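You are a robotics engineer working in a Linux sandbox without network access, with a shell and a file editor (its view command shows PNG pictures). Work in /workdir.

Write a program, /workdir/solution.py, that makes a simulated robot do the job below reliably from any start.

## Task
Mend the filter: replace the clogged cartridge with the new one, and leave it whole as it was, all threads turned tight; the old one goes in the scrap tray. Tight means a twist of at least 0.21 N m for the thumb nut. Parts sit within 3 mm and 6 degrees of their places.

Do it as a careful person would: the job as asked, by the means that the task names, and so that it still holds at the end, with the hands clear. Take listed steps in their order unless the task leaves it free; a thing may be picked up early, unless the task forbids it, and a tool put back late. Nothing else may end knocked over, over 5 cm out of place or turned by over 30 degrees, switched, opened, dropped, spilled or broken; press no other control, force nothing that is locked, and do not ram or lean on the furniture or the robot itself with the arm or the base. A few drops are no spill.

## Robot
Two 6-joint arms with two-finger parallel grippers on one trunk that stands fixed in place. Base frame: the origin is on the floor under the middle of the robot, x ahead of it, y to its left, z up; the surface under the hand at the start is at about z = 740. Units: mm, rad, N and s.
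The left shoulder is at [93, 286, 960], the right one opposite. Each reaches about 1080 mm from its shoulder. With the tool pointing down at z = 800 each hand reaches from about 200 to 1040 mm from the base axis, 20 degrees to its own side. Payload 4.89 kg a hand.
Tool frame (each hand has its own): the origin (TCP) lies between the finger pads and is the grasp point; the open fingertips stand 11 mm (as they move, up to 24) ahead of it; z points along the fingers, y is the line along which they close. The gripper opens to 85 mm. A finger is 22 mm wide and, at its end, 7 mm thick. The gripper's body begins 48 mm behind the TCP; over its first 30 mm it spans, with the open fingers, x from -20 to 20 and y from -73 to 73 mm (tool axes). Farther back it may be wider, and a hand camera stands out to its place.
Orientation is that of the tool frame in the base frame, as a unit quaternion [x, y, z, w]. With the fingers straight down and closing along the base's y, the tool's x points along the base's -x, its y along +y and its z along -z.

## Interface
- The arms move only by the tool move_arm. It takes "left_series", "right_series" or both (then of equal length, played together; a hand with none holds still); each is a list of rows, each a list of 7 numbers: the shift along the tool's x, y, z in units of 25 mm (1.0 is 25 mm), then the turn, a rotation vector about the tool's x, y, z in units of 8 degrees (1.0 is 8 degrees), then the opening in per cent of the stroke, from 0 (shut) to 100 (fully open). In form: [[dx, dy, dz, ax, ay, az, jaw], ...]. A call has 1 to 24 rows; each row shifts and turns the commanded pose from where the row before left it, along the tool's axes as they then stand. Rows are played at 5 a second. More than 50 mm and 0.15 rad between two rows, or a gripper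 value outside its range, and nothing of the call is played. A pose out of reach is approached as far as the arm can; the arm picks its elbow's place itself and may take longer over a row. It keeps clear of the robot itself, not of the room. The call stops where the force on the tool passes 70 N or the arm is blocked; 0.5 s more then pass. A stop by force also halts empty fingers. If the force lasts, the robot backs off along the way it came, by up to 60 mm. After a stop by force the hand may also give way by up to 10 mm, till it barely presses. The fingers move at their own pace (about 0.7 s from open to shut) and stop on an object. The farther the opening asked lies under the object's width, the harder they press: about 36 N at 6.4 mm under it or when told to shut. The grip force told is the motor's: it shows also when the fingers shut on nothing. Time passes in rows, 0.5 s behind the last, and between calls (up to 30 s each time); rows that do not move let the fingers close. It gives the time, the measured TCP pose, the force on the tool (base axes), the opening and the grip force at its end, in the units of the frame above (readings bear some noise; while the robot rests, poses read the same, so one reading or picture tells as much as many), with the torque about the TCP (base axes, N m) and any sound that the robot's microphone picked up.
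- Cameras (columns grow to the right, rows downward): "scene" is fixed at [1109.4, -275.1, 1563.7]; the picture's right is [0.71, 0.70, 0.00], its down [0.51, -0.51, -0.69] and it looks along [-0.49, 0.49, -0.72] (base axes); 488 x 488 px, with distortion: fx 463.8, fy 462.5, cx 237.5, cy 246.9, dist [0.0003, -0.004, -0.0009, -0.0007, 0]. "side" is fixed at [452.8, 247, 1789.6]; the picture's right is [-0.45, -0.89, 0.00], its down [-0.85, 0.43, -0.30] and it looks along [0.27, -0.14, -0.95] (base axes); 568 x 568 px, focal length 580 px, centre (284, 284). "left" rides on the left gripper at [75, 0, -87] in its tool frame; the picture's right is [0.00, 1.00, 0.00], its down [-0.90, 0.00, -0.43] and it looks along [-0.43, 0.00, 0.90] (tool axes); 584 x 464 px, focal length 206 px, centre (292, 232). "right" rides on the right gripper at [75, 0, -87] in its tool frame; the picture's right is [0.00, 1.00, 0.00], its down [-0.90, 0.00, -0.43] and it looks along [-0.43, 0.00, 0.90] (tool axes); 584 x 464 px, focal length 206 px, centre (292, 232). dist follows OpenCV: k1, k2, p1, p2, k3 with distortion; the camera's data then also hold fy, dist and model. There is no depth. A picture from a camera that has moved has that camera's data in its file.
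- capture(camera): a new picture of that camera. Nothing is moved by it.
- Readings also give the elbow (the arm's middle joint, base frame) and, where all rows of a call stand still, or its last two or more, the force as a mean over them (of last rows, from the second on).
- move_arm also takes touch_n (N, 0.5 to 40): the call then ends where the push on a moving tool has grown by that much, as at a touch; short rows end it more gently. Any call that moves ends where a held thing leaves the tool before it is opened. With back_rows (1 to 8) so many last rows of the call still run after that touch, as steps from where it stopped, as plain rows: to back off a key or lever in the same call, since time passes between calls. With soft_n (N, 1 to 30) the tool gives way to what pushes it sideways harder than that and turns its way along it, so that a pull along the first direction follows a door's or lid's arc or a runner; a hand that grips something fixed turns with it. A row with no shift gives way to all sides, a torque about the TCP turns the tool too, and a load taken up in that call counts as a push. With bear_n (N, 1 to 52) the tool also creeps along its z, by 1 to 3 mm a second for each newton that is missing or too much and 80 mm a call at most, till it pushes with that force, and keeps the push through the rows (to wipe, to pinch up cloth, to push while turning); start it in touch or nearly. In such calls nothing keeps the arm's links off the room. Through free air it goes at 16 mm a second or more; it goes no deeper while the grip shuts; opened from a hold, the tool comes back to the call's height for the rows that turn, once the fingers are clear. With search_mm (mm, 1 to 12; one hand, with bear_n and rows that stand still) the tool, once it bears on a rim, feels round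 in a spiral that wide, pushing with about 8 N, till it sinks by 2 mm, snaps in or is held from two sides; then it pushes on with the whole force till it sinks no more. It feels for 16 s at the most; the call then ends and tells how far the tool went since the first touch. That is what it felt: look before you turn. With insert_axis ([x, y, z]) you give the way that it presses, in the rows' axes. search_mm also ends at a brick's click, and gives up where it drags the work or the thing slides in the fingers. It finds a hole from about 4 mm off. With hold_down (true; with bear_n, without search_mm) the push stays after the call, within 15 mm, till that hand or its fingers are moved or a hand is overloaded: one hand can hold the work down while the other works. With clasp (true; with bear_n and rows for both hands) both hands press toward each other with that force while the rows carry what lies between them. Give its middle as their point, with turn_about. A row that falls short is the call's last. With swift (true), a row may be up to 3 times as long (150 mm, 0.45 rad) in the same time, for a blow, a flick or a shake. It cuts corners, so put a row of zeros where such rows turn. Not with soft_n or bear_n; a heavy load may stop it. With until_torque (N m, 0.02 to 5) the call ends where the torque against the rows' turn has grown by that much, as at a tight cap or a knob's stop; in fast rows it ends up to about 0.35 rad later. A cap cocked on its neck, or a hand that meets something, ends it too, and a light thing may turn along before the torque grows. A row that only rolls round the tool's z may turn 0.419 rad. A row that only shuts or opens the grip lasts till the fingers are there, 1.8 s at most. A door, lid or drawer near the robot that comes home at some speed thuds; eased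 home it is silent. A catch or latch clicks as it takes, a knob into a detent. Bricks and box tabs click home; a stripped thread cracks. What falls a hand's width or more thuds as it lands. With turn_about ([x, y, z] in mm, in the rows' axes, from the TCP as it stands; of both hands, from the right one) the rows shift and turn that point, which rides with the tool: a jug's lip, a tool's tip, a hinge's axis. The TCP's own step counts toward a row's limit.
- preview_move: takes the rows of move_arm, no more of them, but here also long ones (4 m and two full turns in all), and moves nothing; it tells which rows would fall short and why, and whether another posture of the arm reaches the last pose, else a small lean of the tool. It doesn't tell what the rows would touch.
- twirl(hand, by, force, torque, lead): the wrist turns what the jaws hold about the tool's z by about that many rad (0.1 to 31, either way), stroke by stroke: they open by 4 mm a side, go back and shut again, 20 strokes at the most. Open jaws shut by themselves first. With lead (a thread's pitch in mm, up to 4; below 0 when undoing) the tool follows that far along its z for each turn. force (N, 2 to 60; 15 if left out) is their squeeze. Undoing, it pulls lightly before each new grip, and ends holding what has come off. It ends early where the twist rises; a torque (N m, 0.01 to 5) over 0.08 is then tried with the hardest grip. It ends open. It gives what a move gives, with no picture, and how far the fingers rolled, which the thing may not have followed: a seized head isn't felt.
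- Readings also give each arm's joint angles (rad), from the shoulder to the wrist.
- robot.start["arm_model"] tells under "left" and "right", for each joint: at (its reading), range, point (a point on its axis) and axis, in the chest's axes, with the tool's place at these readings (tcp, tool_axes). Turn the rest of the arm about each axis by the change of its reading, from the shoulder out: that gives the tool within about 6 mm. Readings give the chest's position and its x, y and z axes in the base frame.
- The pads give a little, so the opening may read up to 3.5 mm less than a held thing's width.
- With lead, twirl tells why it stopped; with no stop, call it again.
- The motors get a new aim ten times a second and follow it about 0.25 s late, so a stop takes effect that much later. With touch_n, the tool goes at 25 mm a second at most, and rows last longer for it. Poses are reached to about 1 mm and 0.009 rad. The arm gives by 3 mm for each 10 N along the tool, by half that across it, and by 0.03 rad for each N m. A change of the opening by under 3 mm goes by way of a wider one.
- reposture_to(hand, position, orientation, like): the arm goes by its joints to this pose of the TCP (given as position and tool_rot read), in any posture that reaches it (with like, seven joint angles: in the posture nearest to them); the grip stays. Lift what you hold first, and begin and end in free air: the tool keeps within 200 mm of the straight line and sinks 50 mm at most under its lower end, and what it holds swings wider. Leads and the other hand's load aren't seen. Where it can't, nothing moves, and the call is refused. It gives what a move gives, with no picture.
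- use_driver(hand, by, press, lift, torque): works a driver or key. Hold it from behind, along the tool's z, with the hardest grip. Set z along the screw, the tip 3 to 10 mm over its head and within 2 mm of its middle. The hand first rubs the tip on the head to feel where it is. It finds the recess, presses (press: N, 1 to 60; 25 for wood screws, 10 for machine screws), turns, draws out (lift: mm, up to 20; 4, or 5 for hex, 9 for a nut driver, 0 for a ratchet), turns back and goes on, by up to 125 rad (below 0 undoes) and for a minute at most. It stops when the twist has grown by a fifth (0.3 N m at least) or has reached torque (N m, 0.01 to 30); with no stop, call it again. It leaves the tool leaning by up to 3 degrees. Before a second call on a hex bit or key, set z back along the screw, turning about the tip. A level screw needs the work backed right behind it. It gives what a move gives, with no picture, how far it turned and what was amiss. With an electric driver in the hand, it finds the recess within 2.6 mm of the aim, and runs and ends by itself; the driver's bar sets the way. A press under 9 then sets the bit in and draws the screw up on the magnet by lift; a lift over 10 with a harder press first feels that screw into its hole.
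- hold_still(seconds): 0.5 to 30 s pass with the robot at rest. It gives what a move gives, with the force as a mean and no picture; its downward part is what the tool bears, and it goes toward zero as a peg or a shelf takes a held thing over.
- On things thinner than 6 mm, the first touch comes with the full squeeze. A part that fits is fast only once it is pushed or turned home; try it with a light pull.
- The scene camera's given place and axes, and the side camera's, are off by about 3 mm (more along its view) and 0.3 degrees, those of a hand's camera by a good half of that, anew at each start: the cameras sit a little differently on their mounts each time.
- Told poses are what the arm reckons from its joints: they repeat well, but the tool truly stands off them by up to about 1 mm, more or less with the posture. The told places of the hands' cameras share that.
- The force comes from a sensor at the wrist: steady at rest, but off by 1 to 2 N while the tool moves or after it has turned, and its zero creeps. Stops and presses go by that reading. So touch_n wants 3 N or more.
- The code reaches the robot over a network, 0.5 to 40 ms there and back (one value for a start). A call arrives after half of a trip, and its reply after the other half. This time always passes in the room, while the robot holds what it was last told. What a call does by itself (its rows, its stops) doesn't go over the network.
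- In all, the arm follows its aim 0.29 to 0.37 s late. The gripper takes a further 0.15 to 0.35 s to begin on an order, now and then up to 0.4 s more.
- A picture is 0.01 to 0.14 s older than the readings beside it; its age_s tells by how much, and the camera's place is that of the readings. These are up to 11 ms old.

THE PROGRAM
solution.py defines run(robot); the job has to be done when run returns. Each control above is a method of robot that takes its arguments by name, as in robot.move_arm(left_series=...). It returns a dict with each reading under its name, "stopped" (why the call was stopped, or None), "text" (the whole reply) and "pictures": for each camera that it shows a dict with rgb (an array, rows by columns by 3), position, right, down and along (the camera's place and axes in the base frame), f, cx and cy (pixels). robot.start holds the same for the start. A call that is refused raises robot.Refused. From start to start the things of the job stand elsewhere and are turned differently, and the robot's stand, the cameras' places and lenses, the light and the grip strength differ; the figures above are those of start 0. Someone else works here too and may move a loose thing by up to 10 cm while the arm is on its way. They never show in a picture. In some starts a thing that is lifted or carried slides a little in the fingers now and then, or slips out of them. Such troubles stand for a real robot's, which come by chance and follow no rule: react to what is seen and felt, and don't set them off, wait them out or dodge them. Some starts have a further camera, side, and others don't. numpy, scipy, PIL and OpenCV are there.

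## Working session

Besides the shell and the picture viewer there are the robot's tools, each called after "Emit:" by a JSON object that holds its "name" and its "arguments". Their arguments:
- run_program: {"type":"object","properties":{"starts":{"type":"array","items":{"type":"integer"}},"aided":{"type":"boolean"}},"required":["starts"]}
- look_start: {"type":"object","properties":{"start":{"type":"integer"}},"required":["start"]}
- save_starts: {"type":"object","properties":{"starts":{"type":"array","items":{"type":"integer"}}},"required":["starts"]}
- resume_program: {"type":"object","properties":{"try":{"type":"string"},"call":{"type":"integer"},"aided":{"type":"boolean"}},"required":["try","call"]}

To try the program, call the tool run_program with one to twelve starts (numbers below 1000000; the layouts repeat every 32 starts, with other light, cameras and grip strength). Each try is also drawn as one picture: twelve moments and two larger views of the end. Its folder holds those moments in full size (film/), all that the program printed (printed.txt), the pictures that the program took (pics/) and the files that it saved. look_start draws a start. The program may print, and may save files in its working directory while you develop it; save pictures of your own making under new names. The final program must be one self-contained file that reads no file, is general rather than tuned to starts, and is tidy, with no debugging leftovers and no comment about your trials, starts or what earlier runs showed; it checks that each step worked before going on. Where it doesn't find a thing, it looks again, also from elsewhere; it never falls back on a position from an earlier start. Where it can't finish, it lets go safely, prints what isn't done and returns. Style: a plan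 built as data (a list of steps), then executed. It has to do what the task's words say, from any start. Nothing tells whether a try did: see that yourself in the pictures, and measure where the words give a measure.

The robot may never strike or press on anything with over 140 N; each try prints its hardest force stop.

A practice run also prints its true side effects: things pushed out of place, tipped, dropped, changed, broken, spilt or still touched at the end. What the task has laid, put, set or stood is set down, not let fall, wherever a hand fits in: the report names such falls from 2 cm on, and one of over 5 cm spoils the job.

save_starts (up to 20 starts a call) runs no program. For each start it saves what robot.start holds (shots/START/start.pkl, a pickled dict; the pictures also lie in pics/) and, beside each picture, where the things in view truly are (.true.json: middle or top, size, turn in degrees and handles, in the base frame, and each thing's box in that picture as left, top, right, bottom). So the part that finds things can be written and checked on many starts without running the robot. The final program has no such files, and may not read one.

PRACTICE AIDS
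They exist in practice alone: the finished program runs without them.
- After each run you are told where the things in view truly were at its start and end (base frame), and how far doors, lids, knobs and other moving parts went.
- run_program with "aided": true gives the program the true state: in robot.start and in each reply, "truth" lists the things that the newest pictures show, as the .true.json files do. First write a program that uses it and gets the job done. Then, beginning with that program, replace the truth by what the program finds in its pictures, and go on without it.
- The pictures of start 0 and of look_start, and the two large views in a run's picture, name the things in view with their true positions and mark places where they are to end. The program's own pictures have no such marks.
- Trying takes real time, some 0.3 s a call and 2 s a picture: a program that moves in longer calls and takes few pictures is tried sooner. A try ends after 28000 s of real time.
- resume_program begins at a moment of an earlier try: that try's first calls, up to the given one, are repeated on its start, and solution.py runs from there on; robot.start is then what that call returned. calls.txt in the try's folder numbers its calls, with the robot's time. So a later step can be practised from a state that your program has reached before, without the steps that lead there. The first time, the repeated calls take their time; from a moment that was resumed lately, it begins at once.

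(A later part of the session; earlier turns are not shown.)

```bash
cd /workdir; cat dev/vision.py
```

```text
@dataclass(frozen=True)
class Kind:
    """A round part with a hole along its axis."""
    label: str
    colour: str      # of its top
    flank: str       # its colour where it lies on its side; none for the flat parts
    radius: float
    hole: float
    height: float
    skirt: float     # height of the side wall that has the top's radius and stands out as well
    seat: float      # its underside over the table when it is in the filter
    grip: float      # TCP over its top when it is held

    @property
    def faint(self):
        """Whether its top's outline is lost against the table."""
        return self.colour == "wood"


KINDS = {
    "nut": Kind("thumb nut", "white", "", 16.0, 3.7, 18, 11, 127, 7),
    "bowl": Kind("filter bowl", "blue", "grey", 28.5, 4.8, 93, 7, 34, -10),
    "plate": Kind("press plate", "black", "", 18.5, 4.8, 12, 12, 104, 13.5),
    "old": Kind("clogged cartridge", "wood", "brown", 20.5, 8.5, 70, 70, 34, -4),
    "new": Kind("new cartridge", "white", "grey", 20.5, 8.5, 70, 70, 34, -4),
}
NUT_TOP = 145.0
TRAY_RIM, TRAY_FLOOR = 30.0, 4.0

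# Round templates: (height over the table, inner radius, outer radius, colour, weight).
FILTER_RINGS = [(NUT_TOP, 5, 14, "white", 0.45), (NUT_TOP, 19, 27, "white", -0.4),
                (127, 19, 27, "blue", 0.3), (34, 30, 38, "blue", 0.25), (0, 110, 125, "white", -0.5)]
UPTURNED_BOWL_RINGS = [(7, 7, 22, "bluish", 0.8), (93, 23, 36, "bluish", -0.8), (93, 22, 27, "grey", 0.2)]
# Oblong templates: (middle along the length, length, width, colour, weight).
FILTER_BOXES = [(0, 116, 70, "blue", 1.0)]
TRAY_BOXES = [(0, 130, 110, "red", 1.6), (0, 170, 150, "red", -1.0)]


def upright_rings(kind):
    top, colour, radius = kind.height, kind.colour, kind.radius
    if kind.faint:
        return [(top, 0, kind.hole - 2, "dark", 0.8), (top, kind.hole + 3, radius, "dark", -0.8),
                (top, kind.hole + 3, radius, "grey", -0.8), (0, radius + 8, radius + 25, "wood", 0.2)]
    rings = [(top, kind.hole + 1.5, radius - 1, colour, 0.8), (top, radius + 1.5, radius + 7, colour, -0.7),
             (0, radius + 8, radius + 25, "wood", 0.2)]
    return rings + [(top, 0, kind.hole - 1, colour, -0.3)] * (colour == "white")


def lying_boxes(kind):
    """The part on its side, with its top toward the template's front."""
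    length, width = kind.height - 10, 2 * kind.radius - 2
    boxes = [(0, length, width, kind.flank, 2.0), (0, kind.height + 24, width + 24, kind.flank, -2.0)]
    if kind.colour == "blue":
        boxes += [(end * kind.height / 2, 16, width, "blue", end * 0.4) for end in (-1, 1)]
    return boxes


def ramp(value, zero, one):
    return np.clip((value - zero) / (one - zero), 0, 1)


def circle(count):
    angles = (np.arange(count) + 0.5) * math.tau / count
    return np.c_[np.cos(angles), np.sin(angles), np.zeros(count)]


def lookup(image, pixels):
    pixels = pixels.astype(np.float32)
    return cv2.remap(image, pixels[..., 0], pixels[..., 1], cv2.INTER_LINEAR)


class View:
    """A picture of the hand's camera, its colours told apart relative to the table's wood."""

    def __init__(self, picture, width, mount):
        self.told_position = np.array(picture["position"], float)
        self.told_axes = np.array([picture[k] for k in ("right", "down", "along")], float).T
        self.focal, self.centre = picture["f"], np.array([picture["cx"], picture["cy"]])
        self.remount(mount)
        self.rgb = cv2.GaussianBlur(picture["rgb"].astype(np.float32), (0, 0), 0.6)
        rows, columns = np.indices(self.rgb.shape[:2])
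        below, aside = rows - self.centre[1], np.abs(columns - self.centre[0])
        gap = (aside < 0.76 * width) & (below < 125)
        self.free = ((below < 13) | gap).astype(np.float32)
        self.colours = self.classify()

    def remount(self, mount):
        self.position = self.told_position + self.told_axes @ mount[:3]
        self.axes = self.told_axes @ turn(mount[3:])

    def classify(self):
        r, g, b = np.moveaxis(np.log(self.rgb + 4), 2, 0)
        cool, red = b - r, r - g
        woody = (self.free > 0) & (cool < -0.4) & (red > 0.1) & (red < 0.55)
        if not woody.any():
            woody = self.free > 0
        cool, red, light = (v - np.median(v[woody]) for v in (cool, red, g))
        blue = ramp(cool, 1.15, 1.4)
        grey = ramp(cool, 0.2, 0.4) * (1 - blue)
        warm = ramp(np.abs(cool), 0.32, 0.2) * ramp(np.abs(red), 0.26, 0.16)
        return {"blue": blue, "bluish": ramp(cool, 0.8, 1.05), "red": ramp(red, 0.2, 0.35), "grey": grey,
                "white": grey * ramp(light, -0.1, 0.2), "black": grey * ramp(light, -0.15, -0.4),
                "wood": warm * ramp(light, -0.75, -0.5), "brown": warm * ramp(light, -0.3, -0.5),
                "dark": ramp(light, -0.9, -1.3)}

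    def project(self, points):
        local = (points - self.position) @ self.axes
        return self.centre + self.focal * local[..., :2] / np.maximum(local[..., 2:], 1.0)

    def shows(self, points):
        return bool(lookup(self.free, self.project(points)[None]).min() > 0.5)

    def hide(self, top, radius, height):
        """Disregard the part of the picture that shows an upright cylinder."""
        rim = top + radius * circle(16)
        pixels = np.clip(self.project(np.r_[rim, rim - height * UP]), -5000, 5000)
        cv2.fillConvexPoly(self.free, cv2.convexHull(np.round(pixels).astype(np.int32)), 0.0)

    def level(self, colour, grid, z):
        """How much of the colour, and how much at all, is seen on a level grid."""
        pixels = self.project(np.dstack([grid, np.full(grid.shape[:2], z)]))
        seen = lookup(self.free, pixels)
        return lookup(self.colours[colour].astype(np.float32), pixels) * seen, seen


def grid_round(centre, reach, cell):
    steps = np.arange(-round(reach / cell), round(reach / cell) + 1) * cell
    return np.stack(np.meshgrid(centre[0] + steps, centre[1] + steps, indexing="ij"), -1)


def ring_kernel(inner, outer, cell):
    distance = np.linalg.norm(grid_round((0, 0), outer + cell, cell), axis=-1)
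    kernel = ramp(distance, outer + cell / 2, outer - cell / 2) * ramp(distance, inner - cell / 2 - 0.01, inner + cell / 2)
    return (kernel / kernel.sum()).astype(np.float32)


def box_kernel(middle, length, width, angle, cell):
    offsets = grid_round((0, 0), abs(middle) + math.hypot(length, width) / 2, cell) @ turn([0, 0, angle])[:2, :2]
    outside = (np.abs(offsets - (middle, 0)) - (length / 2, width / 2)).max(axis=-1)
    kernel = ramp(outside, cell / 2, -cell / 2)
    return (kernel / kernel.sum()).astype(np.float32)


def peak(score, grid, centre, reach, avoid):
    score[np.linalg.norm(grid - centre[:2], axis=-1) > reach] = -1
    for x, y, radius in avoid:
        score[np.linalg.norm(grid - (x, y), axis=-1) < radius] = -1
    best = np.unravel_index(np.argmax(score), score.shape)
    return grid[best], float(score[best])


def match_rings(views, rings, table, centre, reach, cell=2.0, avoid=()):
    """The place within reach of centre that fits a round template best in all views, and its score."""
    grid = grid_round(centre, reach + max(ring[2] for ring in rings), cell)
    total, count = np.zeros(grid.shape[:2]), np.zeros(grid.shape[:2])
    for view in views:
        score, shown = 0, None
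        for height, inner, outer, colour, weight in rings:
            kernel = ring_kernel(inner, outer, cell)
            part, seen = (cv2.filter2D(m, -1, kernel) for m in view.level(colour, grid, table + height))
            score = score + weight * part / np.maximum(seen, 0.3)
            shown = seen > 0.9 if shown is None else shown
        total += score * shown
        count += shown
    return peak(total / (count + 0.2 * (len(views) > 1) + 1e-6), grid, centre, reach, avoid)


def match_boxes(views, boxes, z, centre, reach, cell=3.0, avoid=()):
    """The place within reach of centre that fits an oblong template best, its score and its front's heading."""
    grid = grid_round(centre, reach + 100, cell)
    shares = {}
    for colour in {box[3] for box in boxes}:
        part, seen = np.sum([view.level(colour, grid, z) for view in views], axis=0)
        shares[colour] = part / np.maximum(seen, 1)
    fits = []
    for angle in np.radians(np.arange(0, 360 if any(box[0] for box in boxes) else 180, 6)):
        score = sum(weight * cv2.filter2D(shares[colour], -1, box_kernel(*size, angle, cell))
                    for *size, colour, weight in boxes)
        fits.append((*peak(score, grid, centre, reach, avoid), angle))
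    return max(fits, key=lambda fit: fit[1])


def match_tray(views, table, centre, reach):
    return match_boxes(views, TRAY_BOXES, table + 0.8 * TRAY_RIM, centre, reach)[:2]


def ring_share(view, colour, centre, inner, outer):
    """The share of a level ring that shows a colour."""
    part, seen = view.level(colour, grid_round(centre, outer + 2, 2.0), centre[2])
    ring = ring_kernel(inner, outer, 2.0)
    return float(np.sum(ring * part) / max(np.sum(ring * seen), 0.3))


def edge_normals(view, points, outward):
    pixels = view.project(points)
    along = view.project(points + np.cross(UP, outward) * 0.1) - pixels
    normals = np.c_[along[:, 1], -along[:, 0]] / np.linalg.norm(along, axis=1, keepdims=True)
    facing = np.sign(np.sum(normals * (view.project(points + outward * 0.1) - pixels), axis=1))
    return pixels, normals * facing[:, None]


def silhouette(view, kind, top, outward):
    rim = top + kind.radius * outward
    wall_shows = np.sum((view.position - rim) * outward, axis=1) > 0
    return rim - np.outer(wall_shows, UP) * kind.skirt


def fit_top(view, kind, top):
    """Refine the middle of an upright part's top from its outline; also the share of it that fits."""
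    top, outward, swell = np.array(top, float), circle(96), 0.0
    steps = np.arange(-3.75, 4, 0.5)
    for scale in (2.0, 2.0, 1.5, 1.0, 1.0, 1.0):
        points = silhouette(view, kind, top, outward)
        pixels, normals = edge_normals(view, points, outward)
        samples = pixels[:, None] + normals[:, None] * (swell + steps)[:, None]
        profile = lookup(view.rgb, samples)
        inside, outside = profile[:, :3].mean(axis=1), profile[:, -3:].mean(axis=1)
        step = inside - outside
        size = np.linalg.norm(step, axis=1) + 1e-6
        share = np.clip(np.einsum("nsc,nc->ns", profile[:, 3:-3] - outside[:, None], step) / size[:, None] ** 2, 0, 1)
        miss = 0.5 * share.sum(axis=1) - 2.5
        contrast = size / (np.linalg.norm(inside + outside, axis=1) / 2 + 10)
        usable = lookup(view.free, samples).min(axis=1) * ramp(contrast, 0.12, 0.3)
        weight = np.sqrt(usable / (1 + (miss / scale) ** 2))
        slopes = [np.sum((view.project(points + d) - pixels) * normals, axis=1) for d in np.eye(3)[:2]]
        design = np.r_[np.c_[slopes[0], slopes[1], np.ones(len(miss))] * weight[:, None], 0.5 * np.eye(3)]
        change = np.linalg.lstsq(design, np.r_[miss * weight, 0, 0, -0.5 * swell], rcond=None)[0]
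        top[:2] += change[:2]
        swell += change[2]
    good = float(np.mean(usable * (np.abs(miss) < 1.6)))
    return top, good if abs(swell) < 2.5 else 0.0


def fit_mount(views, sightings, top):
    """The camera's error on its mount and the landmark's place, from views round a landmark of known height."""
    def misses(guess):
        point = np.r_[guess[6:], top[2]]
        errors = []
        for view, pixel in zip(views, sightings):
            view.remount(guess[:6])
            errors.extend((view.project(point) - pixel) / 0.25)
        return np.r_[errors, guess[:3] / 2.0, guess[3:6] / 0.004]

    result = least_squares(misses, np.r_[np.zeros(6), top[:2]], loss="soft_l1", x_scale=[1] * 3 + [0.005] * 3 + [1] * 2)
    spread = 0.25 * float(np.median(np.abs(misses(result.x)[:-6])))
    return result.x[:6], np.r_[result.x[6:], top[2]], spread


def find_slide(view, kind, top, sideways):
    """How far a held part hangs below the given top, from the edges that the fingers don't hide."""
    outward = circle(72)
    open_side = outward[np.abs(outward @ sideways) < 0.8]
    slides = np.arange(-8, 34, 0.25)
    scores = []
    for slide in slides:
        middle = top - slide * UP
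        curves = [(silhouette(view, kind, middle, open_side), open_side, 1.0),
                  (middle + kind.radius * open_side, open_side, 1.0), (middle + kind.hole * outward, outward, 0.7)]
        score = 0.0
        for points, directions, weight in curves:
            pixels, normals = edge_normals(view, points, directions)
            inner, outer = np.moveaxis(lookup(view.rgb, pixels[:, None] + normals[:, None] * [[-1.2], [1.2]]), 1, 0)
            contrast = np.linalg.norm(inner - outer, axis=1) / (np.linalg.norm(inner + outer, axis=1) / 2 + 10)
            score += weight * np.mean(np.tanh(contrast / 0.35))
        scores.append(score)
    scores = ndimage.gaussian_filter1d(scores, 2)
    return float(slides[np.argmax(scores)])
```

```bash
cd /workdir; cat dev/motion.py
```

```text
import itertools
import math
from dataclasses import dataclass

import cv2
import numpy as np
from scipy import ndimage
from scipy.optimize import least_squares
from scipy.spatial.transform import Rotation

UP = np.array([0.0, 0.0, 1.0])
TOOL_DOWN = np.diag([-1.0, 1.0, -1.0])
STROKE = 85.0
FINGERTIPS = 24.0
CAMERA = np.array([75.0, 0.0, -87.0])


class Setback(Exception):
    """A step did not work out; it may be tried again."""


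class OutOfReach(Setback):
    """The working hand has no pose for a place."""


def turn(vector):
    return Rotation.from_rotvec(vector).as_matrix()


def rotvec(matrix):
    return Rotation.from_matrix(matrix).as_rotvec()


def attitude(yaw, lean):
    """Tool axes: fingers down, leaned about the closing line, then turned about the vertical."""
    return turn([0, 0, yaw]) @ turn([0, -lean, 0]) @ TOOL_DOWN


def at_height(point, z):
    return np.array([point[0], point[1], z], float)


def heading(angle):
    return np.array([math.cos(angle), math.sin(angle), 0.0])


def apart(a, b):
    return math.hypot(a[0] - b[0], a[1] - b[1])


class Chain:
    """The arm's joints, for telling what it reaches and where its wrist then is."""

    def __init__(self, start, side):
        model = start["arm_model"][side]
        chest = np.array(start["chest axes"], float)
        origin = np.array(start["chest position"], float)
        live = [i for i, axis in enumerate(model["axis"]) if any(axis)]
        self.rest = np.array(model["at"])[live]
        self.limits = np.array(model["range"])[live]
        self.points = np.array(model["point"])[live] @ chest + origin
        axes = np.array(model["axis"])[live] @ chest
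        self.axes = axes / np.linalg.norm(axes, axis=1, keepdims=True)
        self.tcp = np.array(model["tcp"]) @ chest + origin
        self.tool = (np.array(model["tool_axes"]) @ chest).T
        self.base = self.points[0]

    def forward(self, joints):
        rot, shift = np.eye(3), np.zeros(3)
        points, axes = [], []
        steps = Rotation.from_rotvec(self.axes * (joints - self.rest)[:, None]).as_matrix()
        for point, axis, step in zip(self.points, self.axes, steps):
            points.append(rot @ point + shift)
            axes.append(rot @ axis)
            shift = shift + rot @ (point - step @ point)
            rot = rot @ step
        return np.array(points), np.array(axes), rot @ self.tcp + shift, rot @ self.tool

    def bearing(self, point):
        return math.atan2(point[1] - self.base[1], point[0] - self.base[0])

    def solve(self, position, yaw, lean):
        """The joints' places with the tool at this pose, or None where it is out of easy reach."""
        swing = self.bearing(position) - self.bearing(self.tcp)
        rest_yaw = math.atan2(-self.tool[0, 1], self.tool[1, 1])
        joints = self.rest.copy()
        joints[0] += swing * self.axes[0, 2]
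        joints[-1] += (yaw - rest_yaw - swing) * self.axes[-1, 2]
        low, high = self.limits[:, 0] + 0.12, self.limits[:, 1] - 0.12
        wanted = attitude(yaw, lean)
        for _ in range(25):
            joints = np.clip(joints, low, high)
            points, axes, tcp, tool = self.forward(joints)
            miss = np.r_[position - tcp, 300 * rotvec(wanted @ tool.T)]
            if np.linalg.norm(miss) < 0.5:
                return points
            jacobian = np.c_[np.cross(axes, tcp - points), 300 * axes].T
            step = np.linalg.solve(jacobian.T @ jacobian + 25 * np.eye(len(joints)), jacobian.T @ miss)
            joints = joints + step * min(1.0, 0.4 / np.abs(step).max())
        return None


class Hand:
    """One arm, moved by position, yaw and lean in the base frame."""

    def __init__(self, robot, side):
        self.robot, self.side = robot, side
        self.chain = Chain(robot.start, side)
        self.yaw, self.roll = 0.0, robot.start[side + "_joint angles"][-1]
        self.read(robot.start)
        self.resync()
        self.opening = min(self.width, STROKE)
        self.mount = np.zeros(6)

    def read(self, reply):
        side = self.side
        self.position = np.array(reply[side + "_position"], float)
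        self.axes = Rotation.from_quat(reply[side + "_tool_rot"]).as_matrix()
        self.width = reply[side + "_width"]
        self.rolled = reply[side + "_joint angles"][-1] - self.roll
        self.roll += self.rolled
        self.stopped = reply["stopped"]
        return reply

    def resync(self, yaw=None):
        """Take the measured pose for the commanded one, as after a stop."""
        near = self.yaw if yaw is None else yaw
        measured = math.atan2(-self.axes[0, 1], self.axes[1, 1])
        self.yaw = near + math.remainder(measured - near, math.tau)
        self.lean = math.atan2(-self.axes[2, 0], -self.axes[2, 2])
        self.aim, self.aim_axes = self.position.copy(), self.axes.copy()

    def lowest(self):
        """The height of the fingertips' lower corners."""
        return self.position[2] - FINGERTIPS * math.cos(self.lean) - 11 * abs(math.sin(self.lean))

    def play(self, rows, **options):
        jaw = float(np.clip(100 * self.opening / STROKE, 0, 100))
        series = [[float(v) for v in row] + [jaw] for row in rows]
        self.read(self.robot.move_arm(**{self.side + "_series": series}, **options))

    def move(self, position, yaw=None, lean=None, step=40.0, opening=None, touch=None):
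        """Go along a straight line; tell whether the whole way was gone."""
        if opening is not None:
            self.opening = opening
        start = np.r_[self.aim, self.yaw, self.lean]
        end = np.r_[position, self.yaw if yaw is None else yaw, self.lean if lean is None else lean]
        way = end - start
        count = max(1, math.ceil(np.linalg.norm(way[:3]) / step), math.ceil(np.linalg.norm(way[3:]) / 0.125))
        poses = [start + way * (k + 1) / count for k in range(count)]
        options = {"touch_n": touch} if touch else {}
        for first in range(0, count, 24):
            rows, yaw_before = [], self.yaw
            for pose in poses[first:first + 24]:
                axes = attitude(*pose[3:])
                shift = self.aim_axes.T @ (pose[:3] - self.aim) / 25
                rows.append(np.r_[shift, np.degrees(rotvec(self.aim_axes.T @ axes)) / 8])
                self.aim, self.aim_axes, self.yaw, self.lean = pose[:3], axes, pose[3], pose[4]
            self.play(rows, **options)
            if self.stopped or np.linalg.norm(self.position - self.aim) > 5:
                self.resync((yaw_before + self.yaw) / 2)
                return False
            self.aim = self.aim + 0.4 * (self.position - self.aim)
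        return True

    def reaches(self, start, end):
        """Whether the arm has a posture all along the straight way between two poses (x, y, z, yaw, lean)."""
        way = end - start
        count = max(1, math.ceil(np.linalg.norm(way[:3]) / 80), math.ceil(np.linalg.norm(way[3:]) / 0.2))
        poses = (start + way * (k + 1) / count for k in range(count))
        return all(self.chain.solve(pose[:3], *pose[3:]) is not None for pose in poses)

    def route(self, position, yaw, lean):
        """Stops on the way to a pose: where the tool can't turn at full stretch, it turns nearer to the robot."""
        start, end = np.r_[self.aim, self.yaw, self.lean], np.r_[position, yaw, lean]
        if self.reaches(start, end):
            return [end]
        base = self.chain.base
        for reach in range(900, 500, -60):
            near = [pose + np.r_[base[:2] - pose[:2], 0, 0, 0] * max(0.0, 1 - reach / apart(pose, base))
                    for pose in (start, end)]
            if self.reaches(*near) and self.reaches(near[1], end):
                return near + [end]
        raise OutOfReach(f"the hand has no way to {np.round(position)}")

    def trim(self, position):
        """Take out the fraction of a millimetre by which the hand stands beside a place."""
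        for _ in range(3):
            miss = at_height(position - self.position, 0)
            if np.linalg.norm(miss) < 0.4:
                break
            self.move(self.aim + miss)

    def search(self):
        """Bear down lightly and feel round for the way in."""
        down = [float(v) for v in self.axes.T @ -UP]
        self.play([np.zeros(6)] * 2, bear_n=9, search_mm=3.5, insert_axis=down)
        self.resync()

    def grip(self, opening):
        self.opening = opening
        self.play([np.zeros(6)])

    def rest(self, seconds=0.5):
        self.read(self.robot.hold_still(seconds=seconds))

    def twirl(self, **options):
        """Turn a nut stroke by stroke till that ends by itself; tell why it ended."""
        for _ in range(5):
            self.read(self.robot.twirl(hand=self.side, **options))
            self.resync(self.yaw + self.rolled * self.chain.axes[-1, 2])
            if self.stopped:
                return self.stopped
        return "it turns on and on"

    def outline(self, position, yaw, lean, opening):
        """Balls (x, y, z, radius) that cover the hand and wrist, or None where it can't reach."""
        joints = self.chain.solve(position, yaw, lean)
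        if joints is None:
            return None
        half = opening / 2
        local = [(80, 0, -98, 22), (-45, 0, -100, 22), (0, 0, -72, 24), (0, 0, -130, 42), (0, 0, -190, 42)]
        for sign in (-1, 1):
            local += [(0, sign * (half + 4), z, 10) for z in (12, -4)]
            local += [(0, sign * (half + 16), -30, 18), (0, sign * 56, -62, 20)]
        balls = np.array(local, float)
        balls[:, :3] = balls[:, :3] @ attitude(yaw, lean).T + position
        return np.r_[balls, np.c_[joints[-3:], np.full(3, 62.0)]]
```

```bash
cd /workdir; sed -n 1,400p dev/job.py
```

```text
TABLE = 740.0
PITCH = 1.25
TWISTS = (0.35, 0.26)               # N m to tighten to; the second where the fingers don't bear the first
NUT_LOOSE = 7.0                     # the nut's height over its seat where its thread begins
ENTRY = {"nut": 16.0, "plate": 39.0, "bowl": 23.0, "new": 12.0}     # height over the seat where the fit gets narrow
LOW_LOOK, HIGH_LOOK = 280.0, 400.0  # camera over the table; from the higher one the hand clears the leaflet
SLID = 8.0                          # a part that has slid so far in the fingers is gripped anew
ROOM = 8.0                          # wanted between the hand and other things
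YAWS = sorted(np.radians(np.arange(-165, 166, 15)), key=abs)
LEANS = np.radians([0, 10, 20, 25, 30, 35, 40, 50])
# For turning a fallen part: the hand's lean where the part lies, and where it stands.
QUARTER_TURNS = np.radians([(20, -70), (30, -60), (45, -45), (-45, 45)])
NECK = 22.0                         # there it is held so far from its upper end


def attempt(text, action, *arguments):
    """Do something and tell whether it worked; if not, print why."""
    try:
        action(*arguments)
        return True
    except Exception as trouble:
        print(f"{text}: {trouble}")
        return False


def clearance(balls, cylinders):
    """The least gap between balls (x, y, z, radius) and upright cylinders (x, y, radius, top)."""
    beside = np.linalg.norm(balls[:, None, :2] - cylinders[:, :2], axis=2) - cylinders[:, 2]
    over = balls[:, None, 2] - cylinders[:, 3]
    return float((np.hypot(np.maximum(beside, 0), np.maximum(over, 0)) - balls[:, 3:]).min())


@dataclass
class Hold:
    """A part in the fingers."""
    name: str
    offset: np.ndarray      # middle of its top in the tool frame, as gripped
    upright: bool = True
    slide: float = 0.0      # how far it is seen to hang lower than that


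class Job:
    def __init__(self, robot):
        self.robot = robot
        self.hands = [Hand(robot, "left"), Hand(robot, "right")]
        self.hand = self.hands[0]
        self.table = TABLE
        self.rod = self.tray = self.hold = None
        self.filter_heading = 0.0
        self.place = {name: "rod" for name in KINDS} | {"new": "table"}
        self.top = {}           # where parts off the rod were last seen, put or lost
        self.views = []         # from the first look round
        self.misses = []        # (top, yaw) of grips that came to nothing

    # ---- moving

    def other_hand(self):
        return self.hands[1 - self.hands.index(self.hand)]

    def stow(self, hand):
        """Take a hand up and to its own side."""
        height = self.table + HIGH_LOOK
        base = hand.chain.base
        inward = np.array([base[0] + 390, base[1] * 1.15, height])
        hand.move(at_height(hand.aim, max(hand.aim[2], self.table + NUT_TOP + 45)))
        on_the_way = hand.aim + (inward - hand.aim) * min(1.0, 120 / max(apart(inward, hand.aim), 1.0))
        hand.move(at_height(on_the_way, max(hand.aim[2], self.table + 260)))
        hand.move(inward, 0.0, 0.0, opening=STROKE)

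    def change_hands(self):
        self.stow(self.hand)
        self.hand = self.other_hand()

    def held_top(self):
        return self.hand.position + self.hand.axes @ self.hold.offset - self.hold.slide * UP

    def tcp_for(self, top, yaw):
        """Where the TCP stands when the held part's top is at this place."""
        return top + self.hold.slide * UP - attitude(yaw, self.hand.lean) @ self.hold.offset

    def clear_height(self):
        """The TCP's height at which the hand and its load pass over the filter."""
        hang = FINGERTIPS
        if self.hold:
            hang = max(hang, self.hand.position[2] - self.held_top()[2] + KINDS[self.hold.name].height)
        return self.table + NUT_TOP + 16 + hang

    def move(self, *args, **options):
        arrived = self.hand.move(*args, **options)
        self.check_hold()
        return arrived

    def check_hold(self):
        if self.hold and self.hand.width < 2 * KINDS[self.hold.name].radius - 12:
            name = self.hold.name
            self.top[name], self.place[name], self.hold = at_height(self.hand.position, self.table), "lost", None
            raise Setback(f"the {KINDS[name].label} slipped out of the fingers")

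    def travel(self, position, yaw, lean, opening=None):
        """Up to the clear height, across, and down to a pose at or over that height."""
        hand, clear = self.hand, self.clear_height()
        if hand.aim[2] < clear - 2:
            self.move(at_height(hand.aim, clear), step=25)
        position = at_height(position, max(position[2], clear))
        across = at_height(position, max(position[2], hand.aim[2]))
        if hand.chain.solve(across, yaw, lean) is None:
            across = position
        for stop in hand.route(across, yaw, lean):
            if not self.move(stop[:3], *stop[3:], opening=opening):
                raise Setback(f"the hand didn't get to {np.round(stop[:3])}: {hand.stopped}")
        if across[2] > position[2] + 1 and not self.move(position, touch=10):
            raise Setback("the hand met something on its way down")

    def obstacles(self, name, at_rod=False):
        """Upright cylinders (x, y, radius, top) round all things but this part."""
        things = [(*(self.rod + along * heading(self.filter_heading)[:2]), 55, self.table + 35) for along in (-42, 0, 42)]
        if not at_rod:
            built = [KINDS[other] for other, place in self.place.items() if place == "rod"]
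            things += [(*self.rod, 5, self.table + NUT_TOP)]
            things += [(*self.rod, kind.radius, self.table + kind.seat + kind.height) for kind in built]
        if self.tray is not None:
            things.append((*self.tray, 78, self.table + TRAY_RIM))
        for other, top in self.top.items():
            if other != name and self.place[other] in ("table", "tray"):
                things.append((top[0], top[1], KINDS[other].radius, top[2]))
        return np.array(things)

    def room(self, name, position, yaw, lean):
        """The gap round the open hand at a part, which it must also reach from the clear height."""
        kind, hand = KINDS[name], self.hand
        balls = hand.outline(position, yaw, lean, 2 * kind.radius + 20)
        above = at_height(position, self.table + NUT_TOP + 20 + kind.height + kind.grip)
        if balls is None or hand.chain.solve(above, yaw, lean) is None:
            return -np.inf
        if any(np.linalg.norm(position - place) < 4 and abs(yaw - tried) < 0.7 for place, tried in self.misses):
            limit = 0.0
        else:
            limit = ROOM
        return min(limit, clearance(balls, self.obstacles(name, apart(position, self.rod) < 20)))

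    def best_yaw(self, name, top, lean):
        """The plainest yaw at which the hand holds and sees a part there with room to spare, and that room."""
        kind = KINDS[name]
        things = self.obstacles(name, apart(top, self.rod) < 20)
        position = top + kind.grip * UP
        best = (None, -np.inf)
        for yaw in YAWS:
            camera = position + attitude(yaw, lean) @ CAMERA
            sight = np.array([[*(top + share * (camera - top)), (1 - share) * kind.radius] for share in (0.3, 0.5, 0.7)])
            room = min(self.room(name, position, yaw, lean), max(clearance(sight, things), 1.0))
            if room > best[1]:
                best = (yaw, room)
            if room >= ROOM:
                break
        return best

    def choose_grip(self, name, top, goal):
        """Yaw and lean for taking a part, such that the hand can also bring it to its goal."""
        best = (None, None, -5.0)
        for lean in LEANS[:1] if name == "nut" and goal == "rod" else LEANS:
            yaw, room = self.best_yaw(name, top, lean)
            if room > best[2] and goal != "table":
                room = min(room, self.best_yaw(name, self.goal_top(name, goal), lean)[1])
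            if room > best[2]:
                best = (yaw, lean, room)
            if room >= ROOM:
                break
        if best[0] is None:
            raise OutOfReach(f"no grip brings the {KINDS[name].label} to the {goal}")
        return best[:2]

    def goal_top(self, name, goal):
        kind = KINDS[name]
        if goal == "tray":
            return at_height(self.tray, self.table + TRAY_FLOOR + kind.height)
        return at_height(self.rod, self.table + kind.seat + kind.height)

    # ---- looking

    def look(self):
        hand = self.hand
        hand.rest()
        self.check_hold()
        view = View(self.robot.capture(camera=hand.side)["pictures"][hand.side], hand.width, hand.mount)
        if self.hold:
            kind = KINDS[self.hold.name]
            gripped = hand.position + hand.axes @ self.hold.offset
            self.hold.slide = find_slide(view, kind, gripped, hand.axes[:, 1])
            view.hide(self.held_top(), kind.radius + 4, kind.height)
        return view

    def look_down_on(self, point, height, yaws=YAWS):
        """A picture with the camera straight over a point, or as near to that as the arm reaches."""
        chain = self.hand.chain
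        camera = at_height(point, self.table + height)
        inward = at_height(chain.base - camera, 0) / apart(chain.base, camera)
        for back in range(0, 400, 30):
            for yaw in yaws:
                position = camera + back * inward - attitude(yaw, 0) @ CAMERA
                if chain.solve(position, yaw, 0.0) is not None:
                    self.travel(position, yaw, 0.0, opening=STROKE)
                    return self.look()
        raise OutOfReach(f"the camera doesn't get over {np.round(point[:2])}")

    def look_around(self, centre, wide):
        """Pictures from high over a place and its surroundings."""
        span = 300 if wide else 190
        offsets = [(-span / 2, span), (span / 4, 0), (-span / 2, -span)] + [(-span, 0)] * wide
        return [self.look_down_on(centre[:2] + offset, HIGH_LOOK, YAWS[:1]) for offset in offsets]

    def taken(self, name):
        """Circles in which another thing than this part is known to stand."""
        others = [(*top[:2], 25) for other, top in self.top.items() if other != name and self.place[other] == "table"]
        return others + [(*self.rod, 55)]

    def spot(self, name, view, guess):
        """The top of a part that stands near guess in this view, or None."""
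        kind = KINDS[name]
        place, score = match_rings([view], upright_rings(kind), self.table, guess, 125, 1.5, self.taken(name))
        if score < 0.6 or ring_share(view, "wood", at_height(place, self.table), 40, 80) < 0.25:
            return None
        top = at_height(place, self.table + kind.height)
        top, good = (top, 1.0) if kind.faint else fit_top(view, kind, top)
        return top if good > 0.6 else None

    def spot_fallen(self, name, views, guess, reach):
        """The middle of a tall part on its side or its head, and the way from there to its foot; or None."""
        kind = KINDS[name]
        if not kind.flank:
            return None
        for view in views:
            for x, y, radius, top in self.obstacles(name):
                view.hide(np.array([x, y, top]), radius + 2, top - self.table)
        place, score, angle = match_boxes(views, lying_boxes(kind), self.table + kind.radius, guess, reach, 2.5)
        foot = -heading(angle)
        if name == "bowl":
            upturned = match_rings(views, UPTURNED_BOWL_RINGS, self.table, guess, reach)
            if upturned[1] > score:
                (place, score), foot = upturned, UP
        if score < 0.5 or max(ring_share(view, "wood", at_height(place, self.table), 55, 95) for view in views) < 0.4:
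            return None
        return place, foot

    def guesses(self, name):
        """Places to look for a part, each with the camera's height: first where it was, then farther."""
        if name in self.top:
            yield self.top[name], LOW_LOOK
        for wide in (False, True):
            views, tried = self.look_around(self.rod, wide), self.taken(name)
            for _ in range(2):
                place, score = match_rings(views, upright_rings(KINDS[name]), self.table, self.rod, 550, 2.5, tried)
                if score > 0.4:
                    tried.append((*place, 40))
                    yield place, HIGH_LOOK
            for view in views:
                fallen = self.spot_fallen(name, [view], view.position, 380)
                if fallen:
                    yield fallen[0], HIGH_LOOK

    def find_standing(self, name, guess, height):
        """The top of a part near guess, once it stands still right under the camera; or None."""
        looked_high = False
        for _ in range(6):
            view = self.look_down_on(guess, height)
            top = self.spot(name, view, guess)
            looked_high |= height == HIGH_LOOK
            if top is None and looked_high:
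                break
            if top is None:
                height = HIGH_LOOK
            elif height == HIGH_LOOK or apart(top, guess) > 8:
                guess, height = top, LOW_LOOK
            else:
                self.top[name], self.place[name] = top, "table"
                self.follow_others(name, view)
                return top
        return None

    def find_fallen(self, name, guess):
        """As spot_fallen, once the part lies still right under the camera; and that view."""
        for _ in range(4):
            view = self.look_down_on(guess, HIGH_LOOK)
            fallen = self.spot_fallen(name, [view], guess, 200)
            if fallen is None:
                break
            if apart(fallen[0], guess) < 12:
                return *fallen, view
            guess = fallen[0]
        return None

    def find_on_rod(self, name):
        """The top of a part that has dropped onto the rod, or None."""
        if apart(self.top[name], self.rod) > 40:
            return None
        kind, seated = KINDS[name], self.goal_top(name, "rod")
        view = self.look_down_on(self.rod, LOW_LOOK)
        top, good = max((fit_top(view, kind, seated + rise * UP) for rise in range(0, 45, 6)), key=lambda fit: fit[1])
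        if good < 0.5 or apart(top, self.rod) > 15 or ring_share(view, kind.colour, top, kind.hole + 3, kind.radius - 2) < 0.65:
            return None
        top = top + 12 * UP
        return top - find_slide(view, kind, top, UP) * UP

    def locate(self, name):
        """Find a part on the table, and stand it up again if it has fallen."""
        for guess, height in self.guesses(name):
            for _ in range(4):
                top = self.find_standing(name, guess, height)
                if top is not None:
                    return top
                fallen = self.find_fallen(name, guess)
                if fallen is None:
                    break
                self.turn_fallen(name, *fallen)
                guess, height = self.top[name], LOW_LOOK
        raise Setback(f"the {KINDS[name].label} is nowhere to be seen")

    def follow_others(self, name, view):
        """Keep up with the other parts whose places show in this view."""
        for other, top in self.top.items():
            if other != name and self.place[other] == "table" and view.shows(top + (KINDS[other].radius + 8) * circle(12)):
                found = self.spot(other, view, top)
                self.top[other] = top if found is None else found

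    def look_in_tray(self):
        """Find the tray, and tell whether anything lies in it."""
        for wide in (None, False, True):
            if wide is not None:
                self.tray = match_tray(self.look_around(self.rod, wide), self.table, self.rod, 600)[0]
            for _ in range(3 if self.tray is not None else 0):
                view = self.look_down_on(self.tray, HIGH_LOOK)
                place, score = match_tray([view], self.table, self.tray, 150)
                if score < 0.3:
                    break
                shift, self.tray = apart(place, self.tray), place
                if shift < 25 and score > 0.45:
                    return ring_share(view, "red", at_height(place, self.table + TRAY_RIM), 0, 48) < 0.87
        raise Setback("the scrap tray is nowhere to be seen")

    def bare_spots(self, name, view, chains, radius=45):
        """Spots of bare table near the filter, away from all other things, that these arms reach; the handiest first."""
        cell = 10.0
        grid = grid_round(self.rod, 400, cell)
        bare = cv2.filter2D(view.level("wood", grid, self.table)[0], -1, ring_kernel(0, radius, cell))
        others = [(top, 115) for other, top in self.top.items() if other != name and self.place[other] == "table"]
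        for centre, distance in others + [(self.rod, 160)] + [(self.tray, 150)] * (self.tray is not None):
            bare[np.linalg.norm(grid - centre[:2], axis=-1) < distance] = 0
        bare[grid[..., 0] > self.rod[0] + 20] = 0
        towards = np.mean([chain.base[1] for chain in chains]) - self.rod[1]
        liked = self.rod + (-90, math.copysign(150, towards))
        for place in sorted(grid[bare > 0.95], key=lambda place: apart(place, liked)):
            above = at_height(place, self.table + LOW_LOOK)
            if all(chain.solve(above, 0.0, 0.0) is not None for chain in chains):
                yield place

    # ---- taking and putting

    def shut_on(self, name):
        """Shut the fingers and check that they hold something of this part's width."""
        hand, kind = self.hand, KINDS[name]
        hand.grip(0)
        if abs(hand.width - 2 * kind.radius) > 3.5:
            hand.grip(2 * kind.radius + 20)
            raise Setback(f"the {kind.label} wasn't between the fingers")

    def note_hold(self, name, top):
        """Note how an upright part sits in the fingers, and let go if that isn't as it was meant to be."""
        hand = self.hand
        offset = hand.axes.T @ (top - hand.position)
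        self.hold = Hold(name, offset * (1, 0, 1))
        self.look()
        if abs(self.hold.slide) > 5.5:
            self.hold = None
            raise Setback(f"the {KINDS[name].label} doesn't sit in the fingers as expected")
        self.place[name] = "hand"

    def lower_round(self, name, top, yaw, lean):
        """Bring the open fingers round a part; on the table, only if it still stands there."""
        kind = KINDS[name]
        self.travel(top + kind.grip * UP, yaw, lean, opening=2 * kind.radius + 20)
        if self.place[name] == "table" and not kind.faint:
            if not self.move(top + (FINGERTIPS + 14) * UP, touch=8):
                raise Setback(f"the hand met something over the {kind.label}")
            again, good = fit_top(self.look(), kind, top)
            if good < 0.45 or apart(again, top) > 2.5:
                raise Setback(f"the {kind.label} isn't where it was")
            top = (top + again) / 2
        if not self.move(top + kind.grip * UP, touch=6):
            raise Setback(f"the fingers met something at the {kind.label}")
        self.hand.trim(top)
        return top

    def unscrew(self):
        hand = self.hand
        self.place["nut"] = "rod"
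        self.lower_round("nut", self.nut_top(), 0.0, 0.0)
        reason = hand.twirl(by=-31, lead=-PITCH)
        if abs(hand.width - 2 * KINDS["nut"].radius) > 3.5:
            hand.opening = hand.width
```

```bash
cd /workdir; sed -n 400,760p dev/job.py
```

```text
            hand.opening = hand.width
            raise Setback(f"the thumb nut didn't come off: {reason}")
        hand.opening = 0
        self.note_hold("nut", hand.position - KINDS["nut"].grip * UP)

    def nut_top(self):
        """Touch the nut's top with the shut fingers."""
        hand = self.hand
        touching = at_height(self.rod, self.table + NUT_TOP + FINGERTIPS)
        self.travel(touching + 24 * UP, 0.0, 0.0, opening=0)
        hand.grip(0)
        if self.move(touching - 10 * UP, step=2, touch=3):
            raise Setback("the thumb nut wasn't felt on the filter")
        top = at_height(self.rod, hand.position[2] - FINGERTIPS)
        self.move(hand.aim + 12 * UP)
        return top

    def take(self, name, goal):
        top = self.goal_top(name, "rod") if self.place[name] == "rod" else None
        if self.place[name] == "lost":
            top = self.find_on_rod(name)
        if name == "nut" and top is not None:
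            return self.unscrew()
        if top is None:
            top = self.locate(name)
        yaw, lean = self.choose_grip(name, top, goal)
        self.misses.append((top + KINDS[name].grip * UP, yaw))
        top = self.lower_round(name, top, yaw, lean)
        self.shut_on(name)
        self.note_hold(name, top)
        self.misses = []

    def lift(self):
        """Raise the held part till it is seen to hang clear over the rod."""
        for _ in range(4):
            if self.hand.position[2] < self.clear_height() - 3:
                self.move(at_height(self.hand.aim, self.clear_height()), step=10)
            view = self.look()
            if self.hand.position[2] > self.clear_height() - 6:
                return view
        raise Setback(f"the {KINDS[self.hold.name].label} doesn't come clear")

    def bring_over(self, top):
        name = self.hold.name
        yaw, room = self.best_yaw(name, top, self.hand.lean)
        if room < -5:
            raise Setback(f"the hand doesn't get the {KINDS[name].label} there as it holds it")
        self.travel(self.tcp_for(top, yaw), yaw, self.hand.lean)
        return self.look()

    def feel_down(self, height, margin):
        """Go down till something bears, gently within a margin round this height; tell whether anything does."""
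        hand = self.hand
        if hand.aim[2] < height + margin + 1 or self.move(at_height(hand.aim, height + margin), touch=5):
            self.move(at_height(hand.aim, height - margin), step=2, touch=3.5)
        return bool(hand.stopped)

    def sink(self, top, loose=0.0):
        """Lower the held part till it bears, or the fingers bear beside it; tell how far over the given top it is."""
        bears = self.feel_down(self.tcp_for(top, self.hand.yaw)[2] + loose, 6.0)
        self.look()
        if not bears:
            return -np.inf
        if self.hand.lowest() < top[2] - KINDS[self.hold.name].height + 0.5:
            return 0.0
        return self.held_top()[2] - top[2] - loose

    def release(self, place):
        hand, name = self.hand, self.hold.name
        self.top[name], self.place[name], self.hold = self.held_top(), place, None
        hand.grip(2 * KINDS[name].radius + 18)
        self.move(at_height(hand.aim, self.clear_height()), step=20)

    def set_down(self, top, place):
        if not any(abs(self.sink(top)) < 3.2 for _ in range(3)):
            raise Setback(f"the {KINDS[self.hold.name].label} didn't come to stand on the {place}")
        self.release(place)

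    def put_on_table(self, chains=None):
        name, view = self.hold.name, self.lift()
        for _ in range(3):
            place = next(self.bare_spots(name, view, chains or [self.hand.chain]), None)
            if place is not None:
                top = at_height(place, self.table + KINDS[name].height)
                self.bring_over(top)
                return self.set_down(top, "table")
            inward = self.hand.chain.base - self.hand.aim
            self.move(self.hand.aim + at_height(inward, 0) * 0.1 + 35 * UP)
            view = self.look()
        raise Setback("there is no bare spot on the table")

    def put_in_tray(self):
        self.lift()
        for _ in range(4):
            top = self.goal_top(self.hold.name, "tray")
            place, score = match_tray([self.bring_over(top)], self.table, self.tray, 150)
            if score < 0.25:
                break
            shift, self.tray = apart(place, self.tray), place
            if shift < 12:
                return self.set_down(top, "tray")
        raise Setback("the scrap tray isn't where it was")

    def put_on_rod(self):
        hand, name = self.hand, self.hold.name
        kind, seated, origin = KINDS[name], self.goal_top(name, "rod"), self.held_top()
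        self.lift()
        if abs(self.hold.slide) < SLID:
            self.bring_over(seated)
        elif apart(origin, self.rod) > 40:
            self.set_down(origin, "table")
        if self.hold is None or abs(self.hold.slide) >= SLID:
            raise Setback(f"the {kind.label} has slid too far in the fingers")
        if self.move(self.tcp_for(seated + (ENTRY[name] + 6) * UP, hand.yaw), touch=5):
            hand.trim(self.tcp_for(seated, hand.yaw))
        for _ in range(4):
            over = self.sink(seated, NUT_LOOSE if name == "nut" else 0.0)
            if abs(over) < 2.8:
                break
            if over > 0:
                hand.search()
                self.move(hand.aim + 1.0 * UP)
        else:
            raise Setback(f"the {kind.label} doesn't go down onto its seat")
        if name != "nut":
            return self.release("rod")
        self.place[name], self.hold = "rod", None
        hand.grip(2 * kind.radius + 10)
        self.move(at_height(hand.aim, seated[2] + NUT_LOOSE + kind.grip), touch=6)

    # ---- righting a fallen part

    def turning_pose(self, name, middle, yaw, leans, standing):
        """The pose (position, yaw, lean) that holds a part by its neck, as it stands or lies about a spot."""
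        kind = KINDS[name]
        if standing:
            return at_height(middle, self.table + kind.height - NECK), yaw, leans[1]
        foot = heading(yaw) * np.sign(leans[0])
        return at_height(middle, self.table + 29) - foot * (kind.height / 2 - NECK), yaw, leans[0]

    def plan_turn(self, name, middle, foot, view):
        """Poses for taking a fallen part and for setting it down a quarter turn further."""
        upturned = foot[2] > 0
        sideways = sorted(YAWS, key=lambda yaw: abs(abs(yaw) - 2.2))
        picks = []
        for leans in QUARTER_TURNS:
            along = math.atan2(foot[1], foot[0]) + (leans[0] < 0) * math.pi
            period = math.tau if name == "bowl" else math.pi
            yaws = sideways if upturned else [along + period * k + off for off in (0, -0.2, 0.2) for k in range(-3, 2)]
            for yaw in yaws:
                pose = self.turning_pose(name, middle, yaw, leans, upturned)
                if abs(yaw) < 3.7:
                    backward = max(0.0, -attitude(*pose[1:])[0, 2] - 0.35)
                    picks.append((self.room(name, *pose) - 10 * backward, pose, leans))
        room, pick, leans = max(picks, key=lambda option: option[0])
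        if room > -12:
            for spot in itertools.islice(self.bare_spots(name, view, [self.hand.chain], 55), 0, 400, 8):
                for yaw in sideways:
                    put = self.turning_pose(name, spot, yaw, leans, not upturned)
                    if attitude(*put[1:])[0, 2] > -0.05 and self.room(name, *put) >= ROOM:
                        return pick, put
        raise OutOfReach(f"the hand has no way to right the {KINDS[name].label}")

    def turn_fallen(self, name, middle, foot, view):
        """Lay down a part that stands on its head, or stand up one that lies."""
        hand = self.hand
        self.top[name], self.place[name] = at_height(middle, self.table), "lost"
        pick, put = self.plan_turn(name, middle, foot, view)
        self.misses.append(pick[:2])
        self.travel(*pick, opening=2 * KINDS[name].radius + 20)
        self.move(pick[0], touch=6)
        if hand.position[2] > pick[0][2] + 15:
            raise Setback(f"the fingers met something at the {KINDS[name].label}")
        self.shut_on(name)
        self.hold, self.misses = Hold(name, np.zeros(3), upright=False), []
        self.travel(*put)
        self.feel_down(put[0][2], 12.0)
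        self.release("lost")

    # ---- the plan's steps

    def find_filter(self):
        """Find the filter from above and take the hand on its side for the work."""
        self.stow(self.other_hand())
        middle, tried = np.array([720.0, 60.0]), []
        for wide in (False, True):
            self.views = self.look_around(middle, wide)
            for _ in range(3):
                guess = match_rings(self.views, FILTER_RINGS, self.table, middle, 520, 3.0, tried)[0]
                view = self.look_down_on(guess, HIGH_LOOK)
                place, score = match_rings([view], FILTER_RINGS, self.table, guess, 40, 1.5)
                if score > 0.55:
                    self.rod = place
                    self.views.append(view)
                    if apart(place, self.other_hand().chain.base) < apart(place, self.hand.chain.base):
                        self.change_hands()
                    return
                tried.append((*guess, 50))
        raise Setback("the filter is nowhere to be seen")

    def gauge_filter(self):
        """Measure the rod's place and the camera's seat on the hand, by looking at the nut from all sides."""
        hand, views, sightings = self.hand, [], []
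        stations = [(0, 260, 30), (-90, 200, 20), (-150, 260, 75), (0, 190, 75), (150, 215, 75), (90, 200, 20), (0, 190, 0)]
        for yaw, height, ahead in stations:
            yaw = math.radians(yaw)
            position = at_height(self.rod, self.table + height) - attitude(yaw, 0)[:, 0] * ahead
            options = [(position + step * (at_height(hand.chain.base, position[2]) - position), yaw * share)
                       for step in np.arange(0, 0.15, 0.015) for share in (1.0, 0.85)]
            pose = next((pose for pose in options if hand.chain.solve(*pose, 0.0) is not None), None)
            if pose is None:
                continue
            self.travel(*pose, 0.0, opening=STROKE)
            view = self.look()
            self.views.append(view)
            place, score = match_rings([view], FILTER_RINGS[:3], self.table, self.rod, 15, 1.0)
            top, good = fit_top(view, KINDS["nut"], at_height(place, self.table + NUT_TOP))
            if score > 0.3 and good > 0.6:
                views.append(view)
                sightings.append(view.project(top))
        if len(views) < 4:
            raise Setback("the thumb nut wasn't seen from enough sides")
        self.rod = fit_mount(views, sightings, at_height(self.rod, self.table + NUT_TOP))[1][:2]
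        felt = self.nut_top()
        mount, top, spread = fit_mount(views, sightings, felt)
        if spread > 0.6:
            raise Setback("the views of the thumb nut don't agree")
        hand.mount, self.rod, self.table = mount, top[:2], felt[2] - NUT_TOP

    def note_things(self):
        """Note where the tray and the new cartridge stand and how the filter is turned, to keep clear of them."""
        place, score = match_tray(self.views, self.table, self.rod, 600)
        if score > 0.3:
            self.tray = place
        kind = KINDS["new"]
        place, score = match_rings(self.views, upright_rings(kind), self.table, self.rod, 450, 2.0, self.taken("new"))
        if score > 0.4:
            self.top["new"] = at_height(place, self.table + kind.height)
        self.filter_heading = match_boxes(self.views, FILTER_BOXES, self.table + 25, self.rod, 5)[2]
        self.views = []

    def shift(self, name, goal):
        """Bring a part from where it is to the table, the tray or its seat on the rod."""
        if self.place[name] == goal:
            return
        try:
            self.take(name, goal)
        except OutOfReach:
            return self.relay(name, goal)
        {"table": self.put_on_table, "tray": self.put_in_tray, "rod": self.put_on_rod}[goal]()

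    def scrap(self, name):
        """Put a part in the tray, unless it has dropped in, and see it there."""
        filled = self.look_in_tray()
        if self.place[name] == "tray" and not filled:
            self.place[name] = "lost"
        if self.place[name] not in ("lost", "tray") or not filled:
            self.shift(name, "tray")
            if not self.look_in_tray():
                raise Setback(f"the {KINDS[name].label} doesn't show in the scrap tray")
        self.place[name] = "tray"

    def relay(self, name, goal):
        """Pass a part between the hands by way of the table."""
        chains = [hand.chain for hand in self.hands]
        if goal == "tray":
            self.take(name, "table")
            self.put_on_table(chains)
        self.change_hands()
        try:
            if goal == "tray":
                self.take(name, "tray")
                return self.put_in_tray()
            self.take(name, "table")
            self.put_on_table(chains)
        finally:
            self.free_hand()
            self.change_hands()
        self.shift(name, goal)

    def tighten(self):
        """Turn the nut, which stands between the fingers, till it is tight, and feel that it is down on the bowl."""
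        hand = self.hand
        tight = any("torque asked for" in hand.twirl(by=31, lead=PITCH, torque=twist) for twist in TWISTS)
        hand.grip(2 * KINDS["nut"].radius + 20)
        height = self.nut_top()[2] - self.table - NUT_TOP
        if abs(height) > 1.5:
            raise Setback(f"the thumb nut stands {height:.1f} mm off its seat")
        if not tight:
            raise Setback("the thumb nut doesn't take the twist")

    def free_hand(self):
        """Set down whatever is held, and raise the hand."""
        hand = self.hand
        for _ in range(2):
            if self.hold and self.hold.upright:
                attempt("set down what is held", self.put_on_table)
        if self.hold:
            hand.move(at_height(hand.aim, self.table), step=4, touch=4)
            self.release("lost")
        if hand.opening < hand.width - 1:
            hand.grip(hand.width + 16)
        hand.move(at_height(hand.aim, max(hand.aim[2], self.clear_height())), step=20)

    def withdraw(self):
        self.stow(self.hand)


@dataclass(frozen=True)
class Step:
    text: str
    action: str             # a method of Job
    arguments: tuple = ()
    tries: int = 8
    remedy: tuple = ()      # steps that go before another try


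def take_off(*names):
    return [Step(f"put the {KINDS[name].label} aside", "shift", (name, "table")) for name in names]


def put_on(*names):
    return [Step(f"put the {KINDS[name].label} on the filter", "shift", (name, "rod")) for name in names]


def build_plan():
    reseat = (*take_off("nut", "bowl"), *put_on("bowl", "nut"))
    return [
        Step("find the filter", "find_filter", tries=2),
        Step("measure the filter's place", "gauge_filter", tries=3),
        Step("note what stands round it", "note_things"),
        *take_off("nut", "bowl", "plate"),
        Step("put the clogged cartridge in the scrap tray", "scrap", ("old",)),
        *put_on("new", "plate", "bowl", "nut"),
        Step("turn the thumb nut tight", "tighten", tries=3, remedy=reseat),
    ]


def perform(job, step):
    for count in range(step.tries):
        if count and not all(perform(job, remedy) for remedy in step.remedy):
            return False
        if attempt(step.text, getattr(job, step.action), *step.arguments):
            return True
        attempt("free the hand", job.free_hand)
    return False


def run(robot):
    job, plan = Job(robot), build_plan()
    while plan and perform(job, plan[0]):
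        plan.pop(0)
    attempt("take the hand away", job.withdraw)
    print("Not done: " + "; ".join(step.text for step in plan) if plan else "The filter is mended.")
```

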